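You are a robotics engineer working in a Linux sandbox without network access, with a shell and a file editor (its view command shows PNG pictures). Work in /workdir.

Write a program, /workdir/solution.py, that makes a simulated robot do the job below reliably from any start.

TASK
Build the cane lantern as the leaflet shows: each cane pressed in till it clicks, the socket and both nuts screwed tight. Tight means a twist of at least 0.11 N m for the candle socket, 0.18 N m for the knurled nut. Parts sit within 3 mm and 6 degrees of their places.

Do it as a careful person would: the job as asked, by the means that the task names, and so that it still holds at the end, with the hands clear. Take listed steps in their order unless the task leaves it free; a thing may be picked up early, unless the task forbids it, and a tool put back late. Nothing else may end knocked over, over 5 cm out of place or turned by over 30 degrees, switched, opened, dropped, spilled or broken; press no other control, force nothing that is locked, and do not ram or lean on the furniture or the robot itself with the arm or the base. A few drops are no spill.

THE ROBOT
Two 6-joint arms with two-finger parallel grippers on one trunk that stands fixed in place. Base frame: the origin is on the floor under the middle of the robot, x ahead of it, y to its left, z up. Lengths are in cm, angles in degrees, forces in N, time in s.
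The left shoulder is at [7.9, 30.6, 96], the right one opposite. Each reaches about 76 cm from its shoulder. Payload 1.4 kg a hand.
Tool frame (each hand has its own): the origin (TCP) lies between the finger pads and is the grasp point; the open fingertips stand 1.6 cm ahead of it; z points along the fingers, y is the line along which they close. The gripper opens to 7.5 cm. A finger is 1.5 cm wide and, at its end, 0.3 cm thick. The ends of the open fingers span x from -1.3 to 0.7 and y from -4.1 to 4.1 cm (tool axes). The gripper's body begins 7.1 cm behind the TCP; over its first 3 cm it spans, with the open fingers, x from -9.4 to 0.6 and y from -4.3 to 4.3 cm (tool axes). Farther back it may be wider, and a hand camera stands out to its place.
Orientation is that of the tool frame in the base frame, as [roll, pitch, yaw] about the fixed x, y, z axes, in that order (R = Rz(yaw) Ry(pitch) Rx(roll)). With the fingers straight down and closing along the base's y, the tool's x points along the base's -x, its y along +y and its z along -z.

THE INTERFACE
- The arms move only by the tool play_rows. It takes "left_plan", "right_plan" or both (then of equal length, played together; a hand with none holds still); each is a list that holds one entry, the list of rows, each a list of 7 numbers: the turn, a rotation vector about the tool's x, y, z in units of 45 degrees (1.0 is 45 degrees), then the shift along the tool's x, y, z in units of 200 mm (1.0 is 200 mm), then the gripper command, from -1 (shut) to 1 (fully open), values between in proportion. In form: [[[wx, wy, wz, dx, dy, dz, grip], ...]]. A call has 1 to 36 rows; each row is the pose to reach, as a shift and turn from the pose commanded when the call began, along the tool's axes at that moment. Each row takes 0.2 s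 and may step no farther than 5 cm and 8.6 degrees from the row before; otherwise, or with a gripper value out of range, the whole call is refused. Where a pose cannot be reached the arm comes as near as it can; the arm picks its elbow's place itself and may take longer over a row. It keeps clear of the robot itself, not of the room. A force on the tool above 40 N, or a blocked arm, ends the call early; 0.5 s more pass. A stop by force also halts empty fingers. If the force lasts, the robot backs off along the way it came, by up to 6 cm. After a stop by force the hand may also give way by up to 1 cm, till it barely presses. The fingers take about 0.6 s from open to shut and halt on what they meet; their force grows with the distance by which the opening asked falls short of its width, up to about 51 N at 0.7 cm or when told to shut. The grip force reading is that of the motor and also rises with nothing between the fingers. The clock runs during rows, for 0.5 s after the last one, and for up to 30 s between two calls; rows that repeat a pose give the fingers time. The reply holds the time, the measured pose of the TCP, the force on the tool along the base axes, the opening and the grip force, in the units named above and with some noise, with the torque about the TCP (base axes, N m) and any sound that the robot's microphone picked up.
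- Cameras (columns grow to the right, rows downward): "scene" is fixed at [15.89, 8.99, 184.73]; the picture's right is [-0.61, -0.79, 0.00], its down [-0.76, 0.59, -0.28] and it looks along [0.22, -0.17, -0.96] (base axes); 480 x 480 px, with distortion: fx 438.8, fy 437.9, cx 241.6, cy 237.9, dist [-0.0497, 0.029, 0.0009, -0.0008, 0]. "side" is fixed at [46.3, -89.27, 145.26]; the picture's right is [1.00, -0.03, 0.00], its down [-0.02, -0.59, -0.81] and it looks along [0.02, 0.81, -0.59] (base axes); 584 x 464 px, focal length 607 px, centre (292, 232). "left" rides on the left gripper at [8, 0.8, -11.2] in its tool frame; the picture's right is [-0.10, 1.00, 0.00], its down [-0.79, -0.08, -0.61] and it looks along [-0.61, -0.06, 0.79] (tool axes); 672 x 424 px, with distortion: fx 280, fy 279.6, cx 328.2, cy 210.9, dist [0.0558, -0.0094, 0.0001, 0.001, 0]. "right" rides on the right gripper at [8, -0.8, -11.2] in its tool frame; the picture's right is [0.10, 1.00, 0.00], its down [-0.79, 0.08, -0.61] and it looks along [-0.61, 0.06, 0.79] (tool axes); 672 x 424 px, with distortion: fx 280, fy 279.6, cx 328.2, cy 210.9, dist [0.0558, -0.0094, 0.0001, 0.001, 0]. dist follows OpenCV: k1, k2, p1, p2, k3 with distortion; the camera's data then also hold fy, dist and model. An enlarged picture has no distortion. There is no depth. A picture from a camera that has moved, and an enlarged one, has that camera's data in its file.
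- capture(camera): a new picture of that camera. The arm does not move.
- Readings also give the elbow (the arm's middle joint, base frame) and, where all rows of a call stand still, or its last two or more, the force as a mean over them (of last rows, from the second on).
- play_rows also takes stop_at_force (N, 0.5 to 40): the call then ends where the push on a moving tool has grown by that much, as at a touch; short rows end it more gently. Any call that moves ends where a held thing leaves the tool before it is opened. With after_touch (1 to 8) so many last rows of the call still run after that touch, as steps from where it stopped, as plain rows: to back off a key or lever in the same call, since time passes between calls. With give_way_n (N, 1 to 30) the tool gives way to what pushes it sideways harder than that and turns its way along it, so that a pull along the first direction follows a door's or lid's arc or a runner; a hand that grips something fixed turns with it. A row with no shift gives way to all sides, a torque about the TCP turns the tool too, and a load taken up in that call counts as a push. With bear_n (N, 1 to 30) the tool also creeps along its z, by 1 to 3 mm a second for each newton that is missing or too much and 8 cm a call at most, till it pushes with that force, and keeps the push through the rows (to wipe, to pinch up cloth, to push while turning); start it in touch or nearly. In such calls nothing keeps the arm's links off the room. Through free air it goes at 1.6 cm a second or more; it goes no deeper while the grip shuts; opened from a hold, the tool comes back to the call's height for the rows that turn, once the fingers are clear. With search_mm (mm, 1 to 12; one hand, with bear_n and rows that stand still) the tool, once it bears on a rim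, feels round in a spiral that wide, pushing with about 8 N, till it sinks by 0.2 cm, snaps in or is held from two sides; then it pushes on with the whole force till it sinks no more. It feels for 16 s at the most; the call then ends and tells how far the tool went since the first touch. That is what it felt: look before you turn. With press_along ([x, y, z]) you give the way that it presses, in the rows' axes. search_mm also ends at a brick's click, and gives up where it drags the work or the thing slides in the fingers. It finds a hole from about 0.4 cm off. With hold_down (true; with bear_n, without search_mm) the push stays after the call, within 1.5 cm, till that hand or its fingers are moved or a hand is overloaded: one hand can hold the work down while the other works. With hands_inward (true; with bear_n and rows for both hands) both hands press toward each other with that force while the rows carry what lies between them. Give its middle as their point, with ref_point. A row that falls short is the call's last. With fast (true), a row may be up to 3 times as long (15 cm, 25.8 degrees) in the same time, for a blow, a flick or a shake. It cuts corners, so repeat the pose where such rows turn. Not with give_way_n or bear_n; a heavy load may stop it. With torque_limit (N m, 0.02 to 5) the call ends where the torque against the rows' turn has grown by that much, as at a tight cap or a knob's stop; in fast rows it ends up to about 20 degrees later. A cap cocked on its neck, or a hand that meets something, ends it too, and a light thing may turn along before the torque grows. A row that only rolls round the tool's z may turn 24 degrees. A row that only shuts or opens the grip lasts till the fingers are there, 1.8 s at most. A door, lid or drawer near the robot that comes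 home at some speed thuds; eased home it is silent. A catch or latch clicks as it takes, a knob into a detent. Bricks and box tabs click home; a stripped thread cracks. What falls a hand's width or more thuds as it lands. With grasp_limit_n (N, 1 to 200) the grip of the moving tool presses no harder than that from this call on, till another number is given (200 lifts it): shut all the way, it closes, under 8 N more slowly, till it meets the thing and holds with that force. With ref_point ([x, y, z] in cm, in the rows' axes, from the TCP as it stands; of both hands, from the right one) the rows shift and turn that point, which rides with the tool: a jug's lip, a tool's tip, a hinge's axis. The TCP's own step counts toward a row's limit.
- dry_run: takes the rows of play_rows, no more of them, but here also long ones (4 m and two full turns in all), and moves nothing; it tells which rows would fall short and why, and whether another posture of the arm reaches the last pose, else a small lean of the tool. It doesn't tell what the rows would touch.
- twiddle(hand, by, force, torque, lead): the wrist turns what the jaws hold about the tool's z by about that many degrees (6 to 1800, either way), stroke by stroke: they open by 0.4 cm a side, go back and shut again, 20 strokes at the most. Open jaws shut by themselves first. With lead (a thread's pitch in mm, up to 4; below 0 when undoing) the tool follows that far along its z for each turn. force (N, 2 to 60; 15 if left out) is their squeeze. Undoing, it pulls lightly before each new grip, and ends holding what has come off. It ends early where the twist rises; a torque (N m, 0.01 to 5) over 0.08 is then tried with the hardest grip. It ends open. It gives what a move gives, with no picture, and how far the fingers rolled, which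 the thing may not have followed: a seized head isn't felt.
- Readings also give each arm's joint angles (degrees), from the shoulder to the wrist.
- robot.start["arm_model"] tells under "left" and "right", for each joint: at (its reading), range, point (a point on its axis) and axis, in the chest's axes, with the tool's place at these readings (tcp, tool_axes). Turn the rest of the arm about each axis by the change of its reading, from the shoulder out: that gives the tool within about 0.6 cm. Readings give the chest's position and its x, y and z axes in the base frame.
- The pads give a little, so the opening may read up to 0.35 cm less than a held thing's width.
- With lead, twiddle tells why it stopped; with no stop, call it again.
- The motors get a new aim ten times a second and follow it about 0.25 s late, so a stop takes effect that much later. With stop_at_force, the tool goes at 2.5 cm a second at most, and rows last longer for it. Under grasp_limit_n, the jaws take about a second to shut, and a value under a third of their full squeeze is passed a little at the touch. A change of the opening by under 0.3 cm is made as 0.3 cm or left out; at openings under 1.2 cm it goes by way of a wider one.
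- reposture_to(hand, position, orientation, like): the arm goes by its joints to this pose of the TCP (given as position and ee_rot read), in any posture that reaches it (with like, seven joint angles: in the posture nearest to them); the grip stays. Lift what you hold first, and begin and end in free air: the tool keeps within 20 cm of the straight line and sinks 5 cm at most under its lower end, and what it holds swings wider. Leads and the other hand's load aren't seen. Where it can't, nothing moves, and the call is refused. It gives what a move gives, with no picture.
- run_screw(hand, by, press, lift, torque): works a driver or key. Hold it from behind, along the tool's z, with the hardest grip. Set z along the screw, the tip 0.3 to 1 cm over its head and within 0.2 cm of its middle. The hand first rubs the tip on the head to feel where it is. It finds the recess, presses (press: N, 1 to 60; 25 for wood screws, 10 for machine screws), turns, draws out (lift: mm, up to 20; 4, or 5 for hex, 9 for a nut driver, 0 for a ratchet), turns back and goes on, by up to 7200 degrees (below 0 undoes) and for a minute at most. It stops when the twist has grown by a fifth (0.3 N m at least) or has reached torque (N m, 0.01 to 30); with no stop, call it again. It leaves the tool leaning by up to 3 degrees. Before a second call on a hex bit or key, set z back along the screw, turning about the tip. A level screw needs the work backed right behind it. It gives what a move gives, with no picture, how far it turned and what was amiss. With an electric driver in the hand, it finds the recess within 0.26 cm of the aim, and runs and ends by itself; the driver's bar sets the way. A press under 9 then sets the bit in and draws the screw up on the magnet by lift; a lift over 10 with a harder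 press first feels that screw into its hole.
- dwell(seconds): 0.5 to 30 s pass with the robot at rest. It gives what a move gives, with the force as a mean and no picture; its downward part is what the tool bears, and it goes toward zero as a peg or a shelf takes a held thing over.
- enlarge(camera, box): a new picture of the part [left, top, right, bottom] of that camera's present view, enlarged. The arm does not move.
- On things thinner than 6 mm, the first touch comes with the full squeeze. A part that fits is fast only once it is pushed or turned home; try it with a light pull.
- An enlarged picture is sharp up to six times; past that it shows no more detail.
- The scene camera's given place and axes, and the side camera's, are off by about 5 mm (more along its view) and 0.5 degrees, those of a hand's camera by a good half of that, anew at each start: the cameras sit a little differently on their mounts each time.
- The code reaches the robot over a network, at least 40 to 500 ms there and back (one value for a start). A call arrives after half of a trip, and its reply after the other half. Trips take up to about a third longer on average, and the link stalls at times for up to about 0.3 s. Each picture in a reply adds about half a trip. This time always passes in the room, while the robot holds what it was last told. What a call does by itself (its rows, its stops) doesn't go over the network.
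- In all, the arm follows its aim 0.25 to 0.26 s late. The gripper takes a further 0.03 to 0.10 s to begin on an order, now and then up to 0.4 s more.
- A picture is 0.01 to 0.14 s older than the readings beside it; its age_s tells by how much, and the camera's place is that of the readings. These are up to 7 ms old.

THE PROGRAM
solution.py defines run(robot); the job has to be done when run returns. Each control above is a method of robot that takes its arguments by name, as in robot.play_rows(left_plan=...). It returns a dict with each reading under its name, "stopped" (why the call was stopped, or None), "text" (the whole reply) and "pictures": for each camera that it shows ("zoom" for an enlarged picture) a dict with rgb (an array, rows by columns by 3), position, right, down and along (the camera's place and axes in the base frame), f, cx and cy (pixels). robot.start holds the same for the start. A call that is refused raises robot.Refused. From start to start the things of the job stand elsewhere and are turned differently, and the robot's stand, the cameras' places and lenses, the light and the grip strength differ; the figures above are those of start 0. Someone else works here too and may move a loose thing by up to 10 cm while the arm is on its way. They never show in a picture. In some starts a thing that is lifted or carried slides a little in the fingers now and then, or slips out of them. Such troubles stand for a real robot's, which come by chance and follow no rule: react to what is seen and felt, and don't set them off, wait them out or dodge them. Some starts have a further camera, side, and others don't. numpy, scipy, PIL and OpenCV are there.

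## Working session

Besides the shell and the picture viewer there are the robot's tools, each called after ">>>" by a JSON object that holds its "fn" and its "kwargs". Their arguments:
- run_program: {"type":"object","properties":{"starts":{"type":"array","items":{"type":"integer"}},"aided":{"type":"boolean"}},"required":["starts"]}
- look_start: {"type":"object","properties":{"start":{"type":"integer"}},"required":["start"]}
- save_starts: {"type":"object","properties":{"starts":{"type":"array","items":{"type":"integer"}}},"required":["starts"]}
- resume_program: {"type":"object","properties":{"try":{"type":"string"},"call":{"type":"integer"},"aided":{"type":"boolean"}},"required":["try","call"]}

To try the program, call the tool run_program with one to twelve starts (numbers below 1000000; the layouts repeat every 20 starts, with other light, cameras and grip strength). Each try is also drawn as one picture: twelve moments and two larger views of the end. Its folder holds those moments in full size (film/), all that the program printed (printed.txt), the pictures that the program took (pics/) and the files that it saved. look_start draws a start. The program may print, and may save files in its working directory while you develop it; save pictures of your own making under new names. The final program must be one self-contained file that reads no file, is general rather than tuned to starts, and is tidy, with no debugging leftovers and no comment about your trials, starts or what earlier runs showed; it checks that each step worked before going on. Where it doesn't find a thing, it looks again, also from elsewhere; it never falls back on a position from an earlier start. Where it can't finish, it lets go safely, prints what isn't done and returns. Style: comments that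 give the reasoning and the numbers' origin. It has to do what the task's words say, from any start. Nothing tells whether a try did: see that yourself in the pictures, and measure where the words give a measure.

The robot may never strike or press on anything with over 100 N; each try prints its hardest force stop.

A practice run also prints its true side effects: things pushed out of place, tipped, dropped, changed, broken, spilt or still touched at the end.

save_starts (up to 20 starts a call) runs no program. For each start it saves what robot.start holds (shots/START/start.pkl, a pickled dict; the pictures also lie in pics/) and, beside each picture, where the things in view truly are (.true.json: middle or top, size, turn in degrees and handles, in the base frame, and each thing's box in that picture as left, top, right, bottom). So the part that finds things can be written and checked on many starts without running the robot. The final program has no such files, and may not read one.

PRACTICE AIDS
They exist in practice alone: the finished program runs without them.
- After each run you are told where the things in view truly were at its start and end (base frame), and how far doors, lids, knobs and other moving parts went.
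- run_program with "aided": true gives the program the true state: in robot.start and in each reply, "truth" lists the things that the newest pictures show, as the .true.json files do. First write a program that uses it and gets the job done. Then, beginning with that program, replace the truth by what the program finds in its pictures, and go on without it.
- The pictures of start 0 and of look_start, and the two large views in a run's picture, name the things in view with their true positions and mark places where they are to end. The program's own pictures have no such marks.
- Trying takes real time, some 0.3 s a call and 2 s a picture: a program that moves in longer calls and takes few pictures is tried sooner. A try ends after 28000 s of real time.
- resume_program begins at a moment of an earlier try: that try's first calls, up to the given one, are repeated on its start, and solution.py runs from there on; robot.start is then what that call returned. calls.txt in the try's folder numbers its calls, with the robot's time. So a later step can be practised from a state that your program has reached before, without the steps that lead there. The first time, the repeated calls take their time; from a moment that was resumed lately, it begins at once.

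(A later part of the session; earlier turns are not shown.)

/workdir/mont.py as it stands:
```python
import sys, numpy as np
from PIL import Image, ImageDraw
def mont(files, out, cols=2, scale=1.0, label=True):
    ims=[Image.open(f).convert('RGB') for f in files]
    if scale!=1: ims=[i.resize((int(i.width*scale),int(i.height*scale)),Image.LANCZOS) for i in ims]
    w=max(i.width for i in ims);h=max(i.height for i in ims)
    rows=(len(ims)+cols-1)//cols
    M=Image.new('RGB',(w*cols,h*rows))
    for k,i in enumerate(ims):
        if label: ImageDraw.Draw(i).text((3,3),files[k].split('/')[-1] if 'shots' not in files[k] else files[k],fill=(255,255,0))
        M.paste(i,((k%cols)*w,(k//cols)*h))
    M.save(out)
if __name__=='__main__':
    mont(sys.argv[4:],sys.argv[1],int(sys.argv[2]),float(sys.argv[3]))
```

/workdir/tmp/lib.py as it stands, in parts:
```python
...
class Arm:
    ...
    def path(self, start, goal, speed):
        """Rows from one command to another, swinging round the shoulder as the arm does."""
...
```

```bash
cd /workdir && sed -n 198,372p src/h_hands.py
```

```text
    @staticmethod
    def holding_at(arm, hand, place):
        """The pose nearest to hand that has the load stand at place, or at a turn of it that looks the same."""
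        load, period = inv(place) @ hand @ arm.held, grasp_of(arm.name).period
        yaw = bearing((rot(np.degrees(np.cross(load[:3, 2], UP))) @ load[:3, :3])[:, 0])
        return place @ upright(0, yaw - wrapped(yaw, period) if period else yaw) @ inv(arm.held)

    def let_go(self, arm):
        arm.grip(grasp_of(arm.name).opening)
        name, arm.name, arm.load = arm.name, None, None
        arm.move(*arm.way_up(arm.pose, rise_over(name)), speed=5)

    def set_down(self, arm, hand, place):
        """Stand the load on the table, which may be half a centimetre from where it is thought to be."""
        name, shape, goal = arm.name, arm.load, self.holding_at(arm, hand, place)
        self.bench.travel(arm, raised(goal, 1.8))
        self.look_in_hand(arm)
        goal = self.holding_at(arm, hand, place)
        arm.steer(raised(goal, 1.0))
        self.feel_down(arm, goal, 0.9, -1.0)
        arm.weight = 0.0
        arm.steer(raised(arm.pose, -0.1), learn=False)
        self.bench.poses[name], self.bench.shapes[name] = levelled(arm.pose @ arm.held, self.bench.table), shape
        self.let_go(arm)

    @staticmethod
    def height_over(arm, goal):
        return carried(arm.pose, arm.tip[:3, 3])[2] - carried(goal, arm.tip[:3, 3])[2]

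    def feel_down(self, arm, goal, start, end):
        """Sink from start to end above goal, or till the tool no longer follows.  Returns the height reached."""
        for height in np.linspace(start, end, int(np.ceil((start - end) / 0.35)) + 1)[1:]:
            arm.steer(raised(goal, height), learn=False)
            if self.height_over(arm, goal) > height + 0.3:
                break
        return self.height_over(arm, goal)

    def aim(self, arm, marker, hand, seat):
        """The hand's pose for the load in its seat.  The camera rides with the load, so the arm's errors cancel out."""
        self.bench.glance(arm, marker, 1.0)
        return self.holding_at(arm, hand, self.bench.poses[marker] @ frame(seat))

    def come_over(self, arm, marker, above):
        """Carry the load to a pose over its seat.  A cane goes in between its neighbours if it can, not over them."""
        bench = self.bench
        outward = toward(bearing((above @ arm.held - bench.poses[marker])[:3, 3]))
        outside = nudged(above, np.r_[3.9 * outward + UP, 0, 0, 0])
        way = np.vstack([carried(T, arm.bulk()) for T in arm.line(outside, above, 4)])
        barrels = bench.barrels(near=above[:3, 3])
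        if kind_of(arm.name) == 'cane' and arm.slack(outside) > 3 and clearance(way, barrels) > 1:
            bench.travel(arm, outside)
            arm.move(above, speed=5)
        else:
            bench.travel(arm, above)

    def line_up(self, arm, marker, hand, seat, mouth, hover):
        """Bring the load to just over the mouth of its seat, with a look before and after the last descent."""
        self.come_over(arm, marker, raised(self.holding_at(arm, hand, self.bench.poses[marker] @ frame(seat)), hover))
        goal = self.aim(arm, marker, hand, seat)
        for height in [hover - 0.4] + ([mouth + 1.3] if hover > mouth + 2 else []) + [mouth + 0.8]:
            arm.steer(raised(goal, height))
        return self.aim(arm, marker, hand, seat)

    def sink(self, arm, goal, start, rest):
        """Go down from start above goal, with a light push if the load stops short of rest.  Returns its height."""
        arm.settle(raised(goal, start))
        height = self.feel_down(arm, goal, start, -0.3)
        for force in (3, 5, 5, 5):
            if height < rest + 0.1:
                break
            arm.press(raised(goal, height - 0.1), force)
            before, height = height, self.height_over(arm, goal)
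            if force == 5 and before - height < 0.1:
                break
        return height

    def sound_mouth(self, arm, goal, mouth):
        """Set the load down beside its seat's middle, on the mouth, to learn its true height in the hand.

        The picture tells its direction from the camera well, so it is corrected along that line.
        """
        beside = nudged(goal, np.r_[0.7 * toward(heading_of(goal) + 90), 0, 0, 0])
        arm.settle(raised(beside, mouth + 0.6), 0.15)
        arm.press(raised(beside, self.feel_down(arm, beside, mouth + 0.6, mouth - 0.8) - 0.1), 3)
        error, sight = self.height_over(arm, goal) - mouth, arm.held[:3, 3] - arm.seat[:3, 3]
        arm.steer(raised(beside, mouth + error + 1.2), learn=False)
        arm.held = nudged(arm.held, np.r_[error * sight / -(goal[2, :3] @ sight), 0, 0, 0])

    @staticmethod
    def likeliest(fitting, misses):
        """Where a seat is most likely to lie (ahead, aside) from where the pictures put it, given the landings
        that missed it.  Pictures err most along the line of sight, and a thread takes only within a millimetre."""
        offsets = np.array(list(product(np.arange(-0.5, 0.7, 0.02), np.arange(-0.36, 0.37, 0.02))))
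        odds = np.exp(-0.5 * np.sum(((offsets - [fitting.ahead, 0]) / [0.13, 0.09]) ** 2, 1))
        for miss in misses:
            odds *= 1 - 0.85 * np.exp(-(flat_distance(offsets, miss) / 0.09) ** 2)
        return offsets[np.argmax(odds)]

    def lower_into(self, arm, marker, hand, seat, fitting, hover):
        """Start the load in its seat, feeling about for it in small hops.  Returns the hand's pose for the load
        right home."""
        bench, depth, arm.heard = self.bench, fitting.mouth - fitting.rest, ''
        for _ in range(3):
            above = raised(self.holding_at(arm, hand, bench.poses[marker] @ frame(seat)), hover)
            bench.travel(arm, bench.stand_off(arm, above, marker))
            self.look_in_hand(arm)
            bench.glance(arm, marker, 2.5, 0.45)
            aim = self.line_up(arm, marker, hand, seat, fitting.mouth, hover)
            if depth < 0.5:  # too shallow to tell in from out by the pictures' heights
                self.sound_mouth(arm, aim, fitting.mouth)
                aim = self.holding_at(arm, hand, bench.poses[marker] @ frame(seat))
            axes, misses, drift = toward(heading_of(aim) + np.array([0, 90])), [], np.zeros(2)
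            for _ in range(10):
                offset = self.likeliest(fitting, misses)
                goal = nudged(aim, np.r_[(offset - drift) @ axes, 0, 0, 0])
                if misses or depth < 0.5:
                    arm.steer(raised(goal, fitting.mouth + 0.7), learn=False)
                height = self.sink(arm, goal, fitting.mouth + 0.35, fitting.rest)
                if height < fitting.rest + min(0.5, depth / 2):
                    return nudged(aim, np.r_[offset @ axes, 0, 0, 0])
                misses.append(axes @ gap_to(aim @ arm.tip, arm.pose @ arm.tip)[:3])
                drift += 0.4 * (misses[-1] - offset)  # the last push tends to carry the load the same way each time
                arm.steer(raised(goal, fitting.mouth + 1.2), learn=False)
            arm.move(raised(goal, hover), speed=3)
        raise Setback('the %s would not go in' % arm.name)

    @staticmethod
    def snap_in(arm, goal):
        """Press a cane home.  It clicks at 13 to 18 N if it stands straight; let go, it rights itself in its hole."""
        for forces in ((9, 13, 16, 19), (13, 16, 19, 23), (16, 23, 28)):
            for force in forces:
                if 'snap' not in arm.heard:
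                    arm.press(goal, force)
            arm.steer(goal, learn=False)
            if 'snap' in arm.heard:
                return True
            arm.grip(GRASPS['cane'].opening)
            arm.grip(0)
        return False

    @staticmethod
    def turn(arm, hand, first, last, press=0.0, **options):
        """Swing the hand clockwise, from first to last degrees past this pose, about the upright axis between its
        pads, and press down along it.  Returns whether the pads have kept to that axis; they stray by up to 0.45."""
        axis = frame(carried(hand, PINCH + [0, arm.middle, 0]))
        angles = np.linspace(first, last, int(np.ceil(abs(last - first) / 7.6)) + 1)
        rows = [arm.sprung(arm.as_read(axis @ upright(0, -angle) @ inv(axis) @ hand), -press * UP, PINCH)
                for angle in angles]
        played = arm.play(arm.line(arm.command, rows[0], 4) + rows[1:] + rows[-1:], **options)
        return (played or arm.met_twist) and flat_distance(carried(arm.pose, PINCH), axis[:3, 3]) < 0.65

    def screw(self, arm, hand, angle, piece, idle):
        """One stroke, in pieces so that the lantern is not swung far once the part is down.  True if it is down.

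        idle collects the twists read in free turns: they are the wrist's own friction.
        """
        for first in np.arange(0, angle, piece):
            if not self.turn(arm, hand, first, min(first + piece, angle), press=7, torque_limit=0.15):
                break
            if arm.met_twist or arm.twist > np.median(idle) + 0.1:
                return True
            idle.append(arm.twist)
        return False

    def pull_tight(self, arm, hand, twist):
        """Inch on till the twist read has reached the one given.  Returns the most that it reached.

        The foot alone would turn along at about 0.16 N m; pressed down with 12 N it holds three times that.
        """
        most = 0.0
        for first in np.arange(0, 37.5, 1.25):
            if most > twist or not self.turn(arm, hand, first, first + 1.25, press=12):
                break
            most = max(most, arm.twist)
        return most
```

```bash
cd /workdir && cat src/e_arm.py
```

```text
# ---------------------------------------------------------------- one arm

JOINTS = [0, 1, 3, 4, 5, 6]  # the third of the seven listed joints never moves
SPRINGS = np.radians([80, 80, 80, 10, 10, 10])  # N m per degree that a joint lags, from pressing on a table
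MID_POSTURE = np.array([20.0, 35, 85, 55, 90, 0])  # the joint angles over the middle of the table
FULL_OPENING = 7.5
PINCH = np.array([0, 0, 1.0])  # parts are taken with their axis through this point, 0.6 behind the fingertips


def pinching(point, heading, lean):
    """The hand pose that has an upright axis between the pads and the fingers' lowest corner level with point."""
    above = 0.6 * (np.cos(np.radians(lean)) + abs(np.sin(np.radians(lean))))
    return hand_pose(point + above * UP, heading, lean) @ frame(-PINCH)


# A finger in slices: z in the tool frame, x of its back edge (the front edge is at 0.6), and its inner and outer
# faces as distances from the pad.  The ends are from the robot's description, the rest is from pictures.
FINGER = np.array([[1.6, -0.6, 0.0, 0.3], [-0.7, -2.55, 0.0, 0.7], [-4.9, -6.2, 0.5, 2.2], [-7.1, -9.4, 0.8, 2.4]])
BODY = np.array(list(product((-9.4, 0.8), (-4.4, 4.4), (-6.5, -10.1))))  # its corners, the fingers' slides included


def finger_corners(opening, side, margin):
    return np.array([[x, side * (opening / 2 + y), z + margin] for z, back, inner, outer in FINGER
                     for x in (back - margin, 0.6 + margin) for y in (inner - margin, outer + margin)])


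@lru_cache(None)
def hand_points(opening):
    """Points on fingers, body and camera, in the tool frame."""
    points = []
    for z in np.arange(1.6, -7.2, -0.58):
        back, inner, outer = (np.interp(-z, -FINGER[:, 0], FINGER[:, k]) for k in (1, 2, 3))
        points += [[x, side * (opening / 2 + y), z] for x in np.linspace(back, 0.6, 3 + int(-back))
                   for y in (inner, outer) for side in (-1, 1)]
    points += [[x, y, -7.1] for x in np.linspace(-9.4, 0.6, 9) for y in np.linspace(-4.3, 4.3, 8)]
    points += [[x, y, -10.1] for x in (-9.4, 0.6) for y in np.linspace(-4.3, 4.3, 8)]
    points += [[x, y, -11.2] + 1.6 * side * axis for x, y in ((8, -0.8), (8, 0.8)) for axis in np.eye(3)
               for side in (-1, 1)]
    points += [[x, 0, -11.2] for x in (2, 3.5, 5)]
    return np.array(points)


class Arm:
    """Moves one arm to true poses.

    The readings are off by some degrees: each joint has an offset that changes slowly with its angle and load.
    Once the offsets and the camera's seat are known, poses are converted between "as read" and "true" both ways.
    """

    def __init__(self, robot, side):
        self.robot, self.side = robot, side
        start, model = robot.start, robot.start['arm_model'][side]
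        chest = frame(start['chest position'], squared_up(np.array(start['chest axes']).T))
        self.rest = np.array(model['at'])[JOINTS]
        self.limits = np.array(model['range'], float)[JOINTS]
        self.pivots = carried(chest, np.array(model['point'])[JOINTS])
        self.axes = np.array(model['axis'])[JOINTS] @ chest[:3, :3].T
        self.axes /= np.linalg.norm(self.axes, axis=1)[:, None]
        self.rest_tool = chest @ frame(model['tcp'], squared_up(np.array(model['tool_axes']).T))
        self.shoulder = self.pivots[0]
        self.outward = np.sign(self.shoulder[1])
        self.offset_terms = np.zeros((4, 6))
        self.opening = FULL_OPENING
        self.middle = 0.0  # the y at which the fingers really meet, learned from looking at what they hold
        self.name = None  # the part between the fingers
        self.load, self.held = None, None  # once it is lifted: its shape, and its pose in the tool frame
        self.origin = None  # the poses of hand and part where it was taken
        self.weight = 0.0
        self.trail = np.zeros(6)
        self.heard = ''
        self.take_readings(start)
        self.command = self.read.copy()
        self.lens = start['pictures'][side]
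        # The camera's seat is from the robot's description; the places stated with pictures are some mm off.
        axes = np.array([[-0.098 * self.outward, 0.995, 0], [-0.787, -0.078 * self.outward, -0.612],
                         [-0.609, -0.060 * self.outward, 0.791]])
        self.stated_seat = frame([8, 0.8 * self.outward, -11.2], squared_up(axes.T))
        self.seat = self.stated_seat.copy()

    # Kinematics

    def forward(self, q):
        """The tool's pose, and its Jacobian in cm and degrees per degree."""
        R, t, axes, pivots = np.eye(3), np.zeros(3), [], []
        for axis, pivot, angle in zip(self.axes, self.pivots, q - self.rest):
            axes.append(R @ axis)
            pivots.append(R @ pivot + t)
            turn = rot(axis * angle)
            t, R = t + R @ (pivot - turn @ pivot), R @ turn
        T = frame(t, R) @ self.rest_tool
        return T, np.vstack([np.radians(np.cross(axes, T[:3, 3] - pivots)).T, np.transpose(axes)])

    def solve(self, T):
        """Joint angles for a pose, and how far (cm, or 3 degrees) they fall short of it."""
        swing = bearing(T[:3, 3] - self.shoulder)
        q = np.r_[swing * self.axes[0, 2], MID_POSTURE[1:]]
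        seed, jacobian = self.forward(q)
        q[5] = wrapped(heading_of(T) - heading_of(seed)) * np.sign(jacobian[5, 5])
        weight = np.array([1, 1, 1, 0.35, 0.35, 0.35])
        for _ in range(30):
            q = np.clip(q, *self.limits.T)
            now, jacobian = self.forward(q)
            miss, jacobian = gap_to(now, T) * weight, jacobian * weight[:, None]
            if np.linalg.norm(miss) < 0.003:
                break
            step = np.linalg.solve(jacobian.T @ jacobian + 1e-4 * np.eye(6), jacobian.T @ miss)
            q = q + step * min(1, 25 / np.abs(step).max())
        return q, np.linalg.norm(miss)

    def leeway(self, q):
        """Degrees left to the nearest joint stop at these readings, less 2 for the model's error.

        A wrist that is bent farther than it reads meets its stop early, and the hand then swings out.  The elbow
        is straight at about 15 degrees, and a nearly straight arm is hard to steer.
        """
        room = np.minimum(q - self.limits[:, 0], self.limits[:, 1] - q) - 2
        return min(room.min(), room[3] - 2.5 * self.offsets(q)[3], q[2] - 24)

    def slack(self, T):
        """The leeway at a true pose; negative out of reach."""
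        q, miss = self.solve(T)
        if miss > 0.05:
            return -miss
        q = q - self.offsets(q)
        # The further bounds keep upper arm, forearm and hand off the trunk; they lie inside what dry_run accepts.
        nearest = flat_distance(carried(T, [[8, 0, -11.2], [-9, 0, -8], [0, 0, -20]]), np.zeros(3)).min()
        return min(self.leeway(q), 2 * min(66 - q[0], q[1] + 22, 143 - q[2] - max(q[0] - 5, 0) / 2), 4 * (nearest - 19))

    def can_follow(self, command):
        q, miss = self.solve(command)
        return miss < 0.01 and self.leeway(q) > -2

    def offset_basis(self, q):
        """What a joint's offset may follow: nothing, its angle (twice), and the lever that gravity has on it."""
        angle = np.radians(q - MID_POSTURE)
        return np.array([np.ones(6), np.sin(angle), np.cos(angle) - 1, 3 * self.forward(q)[1][2]])

    def offsets(self, q):
        return np.sum(self.offset_terms * self.offset_basis(q), 0)

    def as_true(self, read, q):
        return self.forward(q + self.offsets(q))[0] @ inv(self.forward(q)[0]) @ read

    def as_read(self, T):
        q = self.solve(T)[0]
        return self.forward(q - self.offsets(q - self.offsets(q)))[0] @ inv(self.forward(q)[0]) @ T

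    def sprung(self, command, force, point):
        """The command that, with the tool held at the given one, exerts force (N) at a point of the tool frame."""
        q = self.solve(command)[0]
        now, jacobian = self.forward(q)
        moment = np.cross(now[:3, :3] @ point, force)
        torques = (np.degrees(jacobian[:3]).T @ force + jacobian[3:].T @ moment) / 100
        return self.forward(q + torques / SPRINGS)[0] @ inv(now) @ command

    def command_for(self, goal):
        command = self.as_read(goal)
        return command if self.load is None else self.sprung(command, self.weight * UP, self.held[:3, 3])

    # Readings

    def take_readings(self, reply):
        roll, pitch, yaw = reply[self.side + '_ee_rot']
        self.read = frame(reply[self.side + '_position'], rot([0, 0, yaw]) @ rot([0, pitch, 0]) @ rot([roll, 0, 0]))
        self.q = np.array(reply[self.side + '_joint angles'])[JOINTS]
        self.width = reply[self.side + '_width']
        self.twist = reply[self.side + '_moment'][2]
        self.met_twist = 'torque' in (reply.get('stopped') or '')
        self.heard += reply.get('heard') or ''
        self.reply = reply

    @property
    def pose(self):
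        return self.as_true(self.read, self.q)

    def bulk(self):
        """Points on the hand and on what it holds, in the tool frame."""
        points = hand_points(round(max(self.opening, self.width), 1))
        return points if self.load is None else np.vstack([points, carried(self.held, self.load.hull(0))])

    def look(self, points=None):
        """A picture from the hand's camera at its true pose, enlarged round the points if some are given."""
        box = None if points is None else self.view_from(self.pose, self.width).box_round(points)
        if box is None:
            picture = self.robot.capture(camera=self.side)['pictures'][self.side]
        else:
            picture = self.robot.enlarge(camera=self.side, box=box)['pictures']['zoom']
        return self.view_from(self.pose, self.width, picture)

    def view_from(self, pose, opening, picture=None):
        view = View(picture or self.lens, pose @ self.seat)
        view.gripper = [carried(pose, corners)
                        for corners in (BODY, *(finger_corners(opening, side, 0.2) for side in (-1, 1)))]
        return view

    # Moves

    def play(self, commands, openings=None, **options):
        """Play commands (poses as read), one a row, with the opening asked in each row.  False if it was stopped."""
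        openings = [self.opening] * len(commands) if openings is None else openings
        for first in range(0, len(commands), 36):
            part = commands[first:first + 36]
            steps = [inv(self.command) @ T for T in part]
            rows = [np.r_[rotvec(s[:3, :3]) / 45, s[:3, 3] / 20, 2 * w / FULL_OPENING - 1].tolist()
                    for s, w in zip(steps, openings[first:])]
            self.take_readings(self.robot.play_rows(**{self.side + '_plan': [rows]}, **options))
            self.command, self.opening = part[-1], openings[first + len(part) - 1]
            short_by = np.linalg.norm((self.read - self.command)[:3, 3])
            if self.reply['stopped'] or ('out of reach' in self.reply['text'] and short_by > 1.5):
                self.command = self.read.copy()
                if not self.met_twist:
                    self.restate_command()
                return False
        return True

    def restate_command(self):
        """Rows count from the robot's commanded pose, which is unknown after a move was cut short: name it outright."""
        position, orientation, angles = (self.reply[self.side + key]
                                         for key in ('_position', '_ee_rot', '_joint angles'))
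        with suppress(self.robot.Refused):
            self.take_readings(self.robot.reposture_to(hand=self.side, position=position, orientation=orientation,
                                                       like=angles))

    @staticmethod
    def line(start, goal, speed):
        """Rows along a straight line, at speed in cm/s; a row lasts 0.2 s and may turn by 8.6 degrees."""
        gap = gap_to(start, goal)
        count = int(max(1, np.ceil(np.linalg.norm(gap[:3]) / (0.2 * speed)), np.ceil(np.linalg.norm(gap[3:]) / 8)))
        return [nudged(start, gap * k / count) for k in range(1, count + 1)]

    def sweep(self, start, goal, speed):
        """Rows that turn all joints evenly, which keeps clear of their stops, lifted where that way would sag."""
        (a, _), (b, _) = self.solve(start), self.solve(goal)
        ends = [gap_to(self.forward(q)[0], T) for q, T in ((a, start), (b, goal))]
        way = [nudged(self.forward(a + (b - a) * s)[0], ends[0] * (1 - s) + ends[1] * s)
               for s in np.linspace(0, 1, 201)]
        gaps = np.array([gap_to(*pair) for pair in zip(way, way[1:])])
        effort = np.cumsum(np.maximum(np.linalg.norm(gaps[:, :3], axis=1) / (0.2 * speed),
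                                      np.linalg.norm(gaps[:, 3:], axis=1) / 7))
        count, rows = int(np.ceil(effort[-1])), []
        for k in 1 + np.searchsorted(effort, effort[-1] * np.arange(1, count) / max(count, 1)):
            sag = np.interp(k, [0, 200], [start[2, 3], goal[2, 3]]) - way[k][2, 3]
            while sag > 0.3 and not self.can_follow(raised(way[k], sag)):
                sag -= 0.5
            rows.append(raised(way[k], max(sag, 0)))
        return rows + [goal]

    def way_up(self, pose, rise):
        """Poses that lead up from this one, drawn in as far as reach demands."""
        if self.slack(raised(pose, rise)) >= 0:
            return [raised(pose, rise)]
        inward, way, count = toward(bearing(self.shoulder - pose[:3, 3])), [pose], max(int(np.ceil(rise / 2)), 1)
        for _ in range(count):
            above = raised(way[-1], rise / count)
            drawn_in = (frame(above[:3, 3] + by * inward, above[:3, :3]) for by in np.arange(0, 6, 0.25))
            way.append(next((T for T in drawn_in if self.slack(T) >= 0), above))
        return way[1:]

    def run_rows(self, commands):
        if not self.play(commands):
            raise Setback('a move was cut short')

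    def move(self, *goals, speed=16.0, opening=None):
        """Go through true poses and let the arm come to rest.  Short or upright stretches are straight."""
        rows = [self.command]
        for goal in map(self.command_for, goals):
            gap = gap_to(rows[-1], goal)
            straight = np.linalg.norm(gap[:2]) < 4 and np.linalg.norm(gap[3:]) < 10
            rows += (self.line if straight else self.sweep)(rows[-1], goal, speed)
        if opening is not None:
            self.opening = opening
        self.trail = np.r_[0, 0, 0.25, 0, 0, 0]  # friction keeps a slowly sinking hand this far above its command
        self.run_rows(rows[1:] + rows[-1:] * (2 + int(speed / 6)))

    @property
    def tip(self):
        """The frame on the tool that is steered: the load's underside, or else the point between the pads."""
        return frame(PINCH) if self.load is None else frame(self.held[:3, 3])

    def aimed(self, goal):
        """The command for a true pose that allows for the way the tool trails its commands."""
        return nudged(self.command_for(goal) @ self.tip, -self.trail) @ inv(self.tip)

    def steer(self, goal, learn=True):
        """A slow, short move.  Returns how far off it ends, and in free air makes up half of that next time:
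        the joints stick and slip by about a millimetre, so that a full correction would overshoot."""
        target = self.aimed(goal)
        self.run_rows(self.line(self.command, target, 3) + [target])
        miss = gap_to(goal @ self.tip, self.pose @ self.tip)
        if learn:
            if np.linalg.norm(miss[:3]) > 2:
                raise Setback('the hand does not follow')
            self.trail = self.trail + np.clip(0.5 * miss, -0.4, 0.4)
        return miss[:3]

    def settle(self, goal, aside=0.08, height=np.inf):
        """Steer to a goal again and again till the tool is that close to it."""
        for _ in range(5):
            miss = self.steer(goal)
            if np.linalg.norm(miss[:2]) < aside and abs(miss[2]) < height:
                break

    def press(self, goal, force):
        """Push the load, which is stopped at goal, straight down with a force in N."""
        target = self.sprung(self.aimed(goal), -force * UP, self.tip[:3, 3])
        self.run_rows(self.line(self.command, target, 3) + [target] * 3)

    def grip(self, opening, force=None):
        options = {} if force is None else {'grasp_limit_n': force}
        self.play([self.command] * 2, [opening] * 2, **options)
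```

```bash
cd /workdir && P=runs/054_start155/pics && python3 mont.py tmp/m155.png 3 0.9 $P/892_zoom.png $P/893_zoom.png $P/896_zoom.png $P/899_zoom.png $P/927_zoom.png $P/937_zoom.png $P/940_zoom.png $P/999_zoom.png $P/1001_zoom.png
```

```text
(no output)
```

View /workdir/tmp/m155.png

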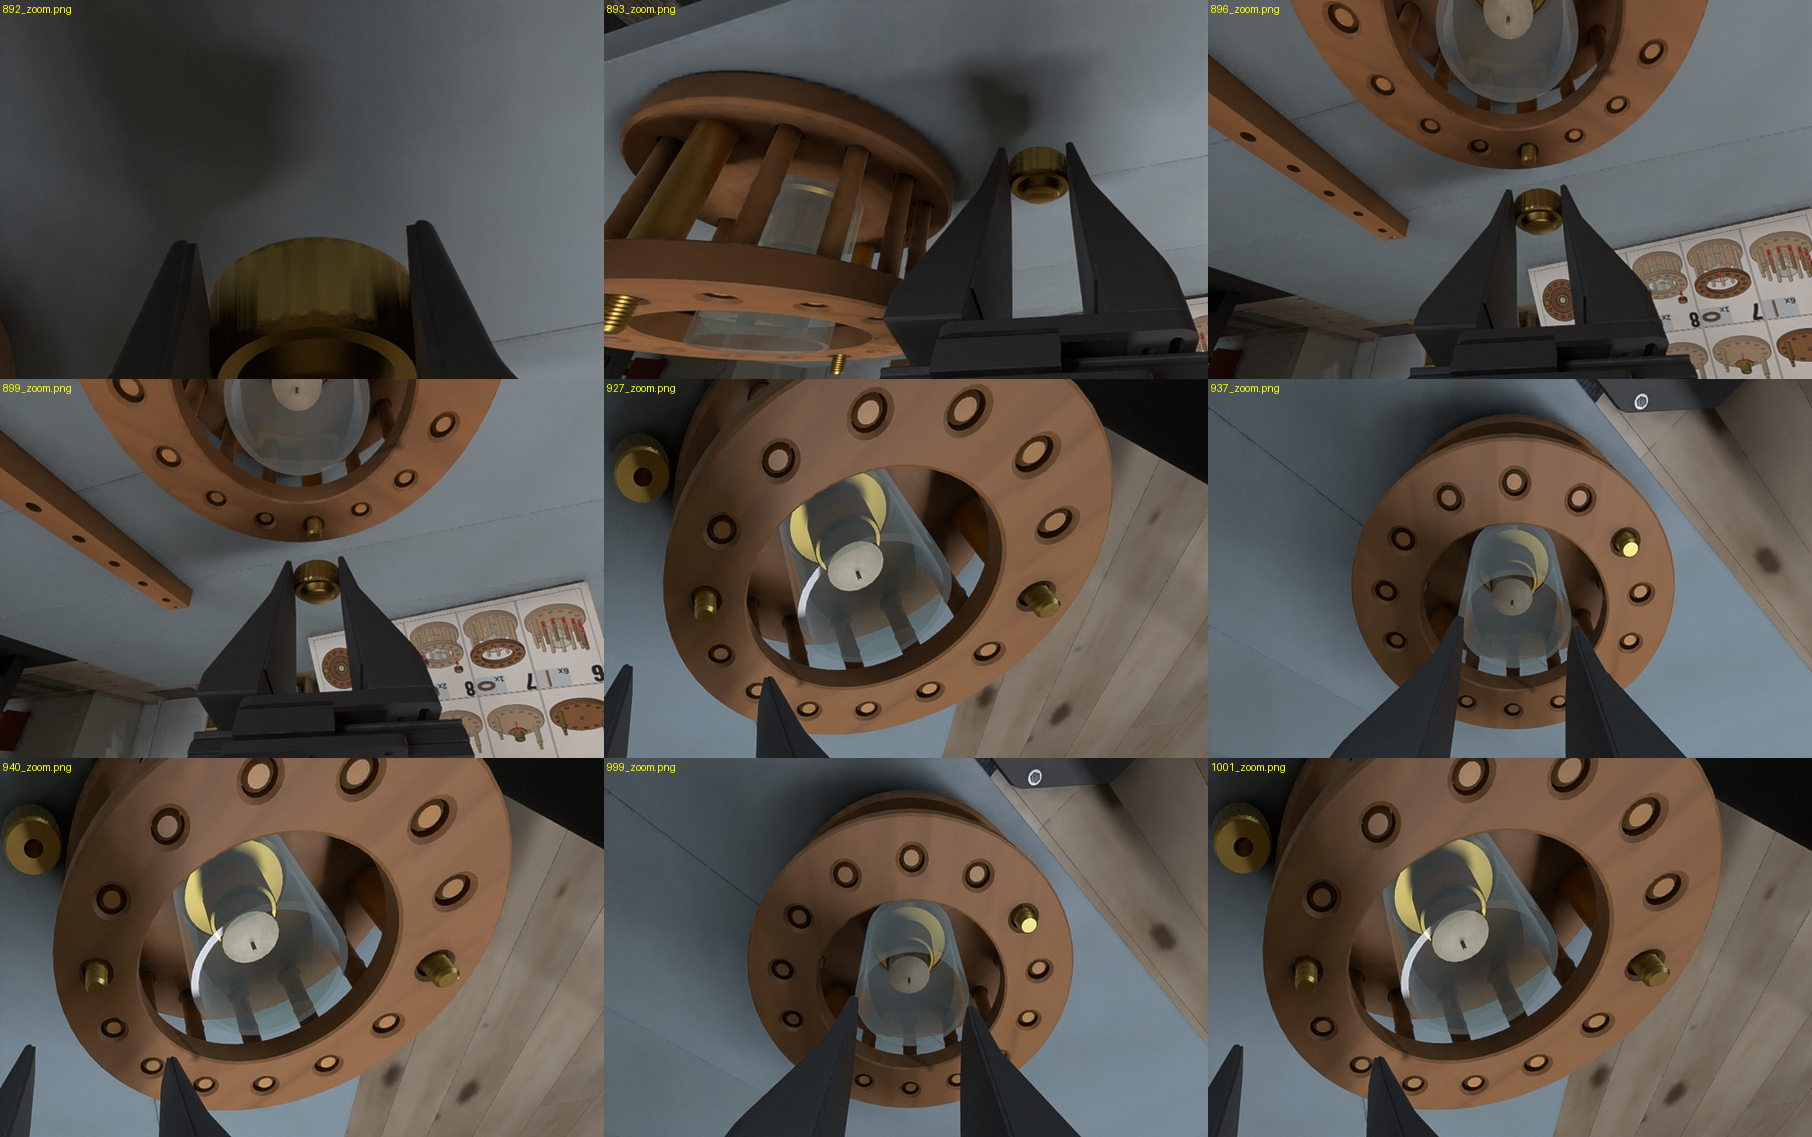

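```bash
cd /workdir && cat src/d_fit.py && cat > t62.py <<'E'
from lib import *
# list the zoom pictures with a long focal length late in each run: the looks at a nut in the hand
for d in sorted(glob.glob('runs/054_*')):
    fs=sorted(glob.glob(d+'/pics/*_zoom.json'),key=lambda f:int(os.path.basename(f).split('_')[0]))
    out=[]
    for f in fs[-110:]:
        p=json.load(open(f))
        if p['f']>900 and p['position'][2]<130: out.append('%s:%d'%(os.path.basename(f).split('_')[0],p['f']))
    print(d,' '.join(out[-12:]))
E
python3 t62.py
```

```text
# ---------------------------------------------------------------- fitting a part's outline to a picture

def ray_hits(eye, points, barrel, margin):
    """Where the rays from eye through points enter a barrel: 1 at the point itself, inf for a miss."""
    x, y, radius, low, high = barrel[:5]
    start, ray = eye[:2] - [x, y], points - eye
    a, b = np.sum(ray[:, :2] ** 2, 1) + 1e-9, ray[:, :2] @ start
    square = b * b - a * (start @ start - (radius + margin) ** 2)
    half = np.sqrt(np.maximum(square, 0)) / a
    levels = (np.array([[low - margin], [high + margin]]) - eye[2]) / (ray[:, 2] + 1e-9)
    enter, leave = np.maximum(-b / a - half, levels.min(0)), np.minimum(-b / a + half, levels.max(0))
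    return np.where((square > 0) & (enter < leave), enter, np.inf)


def block_outline(half, eye):
    """The edges of a block, of these half sizes, that lie between a face that eye sees and one that it does not."""
    middle, axes = half[2] * UP, np.eye(3)
    for axis, first, second in product(range(3), (-1, 1), (-1, 1)):
        faces = np.array([first * axes[axis - 1], second * axes[axis - 2]])
        facing = faces @ (eye - middle) > np.abs(faces) @ half
        if facing[0] != facing[1]:
            points = middle + faces.sum(0) * half + np.arange(0.2 - half[axis], half[axis], 0.25)[:, None] * axes[axis]
            yield points, 0 * points + axes[axis], 0 * points + faces.sum(0)


def outline(shape, eye):
    """Points on the edges that are seen from eye, with their tangents, outward directions and materials."""
    def circle(x, y, radius, z):
        out = toward(np.linspace(0, 360, int(np.clip(30 * radius, 20, 120)), endpoint=False))
        return [x, y, z] + radius * out, np.cross(UP, out), out

    if shape.laid:
        part, pose = shape.laid
        points, along, out, materials = outline(part, carried(inv(pose), eye))
        points, seen = carried(pose, points), np.ones(len(points), bool)
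        for screen in shape.screens:
            seen &= ray_hits(eye, points, screen, 0.1) > 0.96
        return points[seen], along[seen] @ pose[:3, :3].T, out[seen] @ pose[:3, :3].T, materials[seen]
    edges = []
    for index, (x, y, radius, low, high, material) in enumerate(shape.barrels):
        for z, side in ((high, -1), (low, 1)):  # from above, the far half of the top and the near half of the base
            points, along, out = circle(x, y, radius, z)
            seen = side * np.sum((eye - points) * out, 1) > 0
            edges.append((points[seen], along[seen], out[seen], material, index))
        distance = flat_distance(eye, [x, y, 0])
        heights = np.arange(low + 0.1, high, 0.2)[:, None]
        for side in (-1, 1) if distance > radius else ():
            out = toward(bearing(eye - [x, y, 0]) + side * np.degrees(np.arccos(radius / distance)))
            points = [x, y, 0] + radius * out + heights * UP
            edges.append((points, 0 * points + UP, 0 * points + out, material, index))
    edges += [(*circle(*hole[:4]), hole[4], -1) for hole in shape.holes]
    if shape.block:
        edges += [(*edge, WOOD, -1) for edge in block_outline(np.array(shape.block) / 2, eye)]

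    points, along, out = (np.vstack([edge[k] for edge in edges]) for k in range(3))
    materials = np.vstack([np.tile(edge[3], (len(edge[0]), 1)) for edge in edges])
    owner = np.concatenate([np.full(len(edge[0]), edge[4]) for edge in edges])
    seen = np.ones(len(points), bool)
    for index, barrel in enumerate(shape.barrels + shape.screens):
        in_front = ray_hits(eye, points, barrel, 0.1) < 0.96
        alike = (owner >= 0) & np.all(materials == barrel[5], 1) & (ray_hits(eye, points, barrel, 0.05) < np.inf)
        seen &= (owner == index) | ~(in_front | alike)
    return points[seen], along[seen], out[seen], materials[seen]


class Fit:
    """The pose at which a shape matches a picture, starting from a guess that may be reach cm off.

    spread holds how far the pose may be expected to differ from the guess: three shifts and three turns, along
    and about the axes of the frame `about` (the part's own if none is given).  support is the share of the
    outline in sight that has an edge on it.
    """

    def __init__(self, view, shape, guess, spread, reach, about=None):
        self.view, self.shape, self.guess, self.spread = view, shape, guess, np.array(spread, float)
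        self.about = guess if about is None else about
        self.step = np.zeros(6)
        self.scale = view.pixels_per_cm(carried(guess, shape.height / 2 * UP))
        self.support, self.count = 0.0, 0
        if not self.trace():
            return
        span = min(reach, 0.25 + reach / 5)
        if reach > span:
            self.adjust(self.normals @ self.best_shift(reach), np.ones(self.count), reach)
        for span in (span, span, max(span / 2, 0.15), 0.15, 0.1):
            if not self.trace():
                return
            self.adjust(*self.find_edges(span), span / 4)
        if self.trace():
            offsets, weights = self.find_edges(0.2)
            self.on_edge = (weights > 0.5) & (np.abs(offsets) < 0.8 + 0.05 * self.scale)
            self.support = self.on_edge.mean()

    def pose_at(self, step):
        return self.about @ frame(step[:3], rot(step[3:])) @ inv(self.about) @ self.guess

    @property
    def pose(self):
        return self.pose_at(self.step)

    def trace(self):
        """Project the outline at the present pose; False if too little of it is in sight."""
        view, pose = self.view, self.pose
        points, along, out, materials = outline(self.shape, carried(inv(pose), view.pose[:3, 3]))
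        pixels, ahead, outside = (view.project(carried(pose, points + 0.01 * d)) for d in (0, along, out))
        normals = (ahead - pixels)[:, ::-1] * [1, -1]
        normals /= np.linalg.norm(normals, axis=1)[:, None] + 1e-12
        normals *= np.sign(np.sum(normals * (outside - pixels), 1))[:, None]
        seen = view.clear(carried(pose, points))
        self.points, self.materials = points[seen], materials[seen]
        self.pixels, self.normals = pixels[seen], normals[seen]
        self.count = seen.sum()
        return self.count >= 12

    def best_shift(self, reach):
        """The shift in the picture that puts most of the outline on edges, tried in a shrunken copy."""
        shrink = min(1.0, (3 + 8 / reach) / self.scale)
        small = cv2.resize(self.view.tones, None, fx=shrink, fy=shrink, interpolation=cv2.INTER_AREA)
        small = cv2.GaussianBlur(small, (0, 0), 1)
        steps = np.arange(-int(reach * self.scale * shrink), int(reach * self.scale * shrink) + 1)
        shifts = np.stack(np.meshgrid(steps, steps), -1).reshape(-1, 2)
        places = (self.pixels[:, None] + 0.5) * shrink - 0.5 + shifts
        drop = sampled(small, places - self.normals[:, None]) - sampled(small, places + self.normals[:, None])
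        score = np.clip(np.einsum('nsc,nc->ns', drop, self.materials), -0.1, 0.5).mean(0)
        return shifts[np.argmax(score * (1 - 0.1 * np.sum(shifts ** 2, 1) / steps[-1] ** 2))] / shrink

    def find_edges(self, span):
        """How many pixels outward of each outline point the clearest edge lies, and a weight for it."""
        blur = max(1.0, 0.025 * self.scale, 0.1 * span * self.scale)
        pitch = blur / 3
        rim = 8  # samples at either end that only feed the smoothing
        half = int(span * self.scale / pitch) + 1
        offsets = np.arange(-half - rim, half + rim + 1) * pitch
        line = self.pixels[:, None] + self.normals[:, None] * offsets[:, None]
        beside = self.normals[:, None, ::-1] * [1, -1] * blur
        tones = np.mean([sampled(self.view.tones, line + k * beside) for k in (-1.5, 0, 1.5)], 0)
        profile = np.einsum('nsc,nc->ns', tones, self.materials)
        drop = -gaussian_filter1d(profile, 3, order=1)[:, rim:-rim] * 3 * np.hypot(1, 1.4 / blur) * np.sqrt(2 * np.pi)
        offsets = offsets[rim:-rim]
        peak = np.argmax((drop * (1 - 0.5 * (offsets / offsets[-1]) ** 2))[:, 1:-1], 1) + 1
        before, top, after = (drop[np.arange(len(peak)), peak + k] for k in (-1, 0, 1))
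        between = np.clip((before - after) / np.minimum(2 * (before - 2 * top + after), -1e-9), -1, 1)
        return offsets[peak] + between * pitch, np.clip(top / 0.3, 0, 1) ** 2

    def adjust(self, offsets, weights, tolerance):
        """Move the pose so that the outline goes out by offsets, heeding misses beyond tolerance (cm) less."""
        def misses(step):
            moved = self.view.project(carried(self.pose_at(step), self.points)) - self.pixels
            return (np.sum(moved * self.normals, 1) - offsets) / self.scale

        # Neighbouring points err alike, so the whole outline counts as 20 measurements of 0.03 cm each.
        worth = weights * 20 / self.count / max(0.03, tolerance / 2) ** 2
        for _ in range(4):
            miss = misses(self.step)
            slopes = np.stack([misses(self.step + 0.01 * unit) - miss for unit in np.eye(6)], 1) / 0.01
            weighted = slopes.T * worth / (1 + (miss / tolerance) ** 2)
            self.step = self.step - np.linalg.solve(weighted @ slopes + np.diag(self.spread ** -2),
                                                    weighted @ miss + self.step / self.spread ** 2)
runs/054_start152 565:939 613:973 715:974 736:918 746:974 772:940 845:1147 848:1155 858:1378 1103:1164 1106:1113 1115:1162
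runs/054_start153 548:1117 559:1024 598:982 735:991 759:1069 768:991 829:1121 832:1147 841:1198 1088:1132 1092:1137 1101:1163
runs/054_start154 932:1699 945:1208 948:1134 957:1173 1178:1130 1180:1060 1184:1084 1194:1118 1204:1121 1208:1148 1218:1273 1328:1259
runs/054_start155 282:1046 292:1142 351:1204 406:999 638:989 875:1153 878:1253 892:1429
runs/054_start156 866:1208 1088:1453 1090:1408 1093:1477 1104:1746 1115:1175 1117:1193 1120:1189 1131:1410 1141:1108 1145:1210 1155:1428
runs/054_start157 665:904 678:982 968:1164 972:1104 983:1118 1183:1404 1185:1373 1189:1439 1199:1730 1209:1060 1212:1129 1221:1261
runs/054_start158 1018:1177 1028:1443 1038:1222 1042:1209 1053:1460 1273:1416 1275:1416 1278:1424 1289:1779 1300:1236 1303:1160 1313:1287
runs/054_start159 734:968 744:901 833:1209 837:1207 848:1330 1135:1187 1137:1317 1140:1289 1149:1622 1159:1187 1162:1178 1172:1196
runs/054_start160 1191:1219 1201:1622 1211:1222 1214:1114 1223:1173 1419:1436 1421:1387 1424:1535 1435:1699 1446:1050 1449:1149 1458:1274
runs/054_start161 996:1467 1007:1795 1018:1235 1021:1205 1030:1316 1285:1354 1287:1378 1290:1410 1301:1795 1313:1058 1316:1192 1325:1317
runs/054_start162 888:1175 892:1163 902:1197 1148:1093 1150:1085 1153:1128 1163:1235 1172:1152 1177:1161 1187:1288
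runs/054_start163 679:902 715:902 742:940 752:989 776:994 787:909 849:1163 853:1167 864:1196 1094:1142 1097:1190 1106:1196
```

```bash
cd /workdir && R=runs/054_start; python3 mont.py tmp/m155.png 3 0.8 ${R}155/pics/875_zoom.png ${R}155/pics/878_zoom.png ${R}155/pics/892_zoom.png ${R}156/pics/1155_zoom.png ${R}157/pics/1221_zoom.png ${R}158/pics/1313_zoom.png ${R}152/pics/858_zoom.png ${R}160/pics/1458_zoom.png ${R}161/pics/1325_zoom.png; sed -n 812,832p ${R}155/calls.txt | awk '{printf "%s:%s(%s) ",$1,$4,$2}'
```

```text
812:play_rows(1385.5) 813:play_rows(1386.8) 814:play_rows(1388.5) 815:play_rows(1393.3) 816:enlarge(1393.4) 817:play_rows(1400.6) 818:play_rows(1402.8) 819:enlarge(1403.0) 820:play_rows(1404.9) 821:play_rows(1406.3) 822:play_rows(1407.6) 823:play_rows(1408.6) 824:play_rows(1409.7) 825:play_rows(1410.7) 826:play_rows(1411.7) 827:play_rows(1412.8) 828:play_rows(1413.8) 829:play_rows(1415.5) 830:play_rows(1417.9) 831:play_rows(1423.5) 832:enlarge(1423.6) 
```

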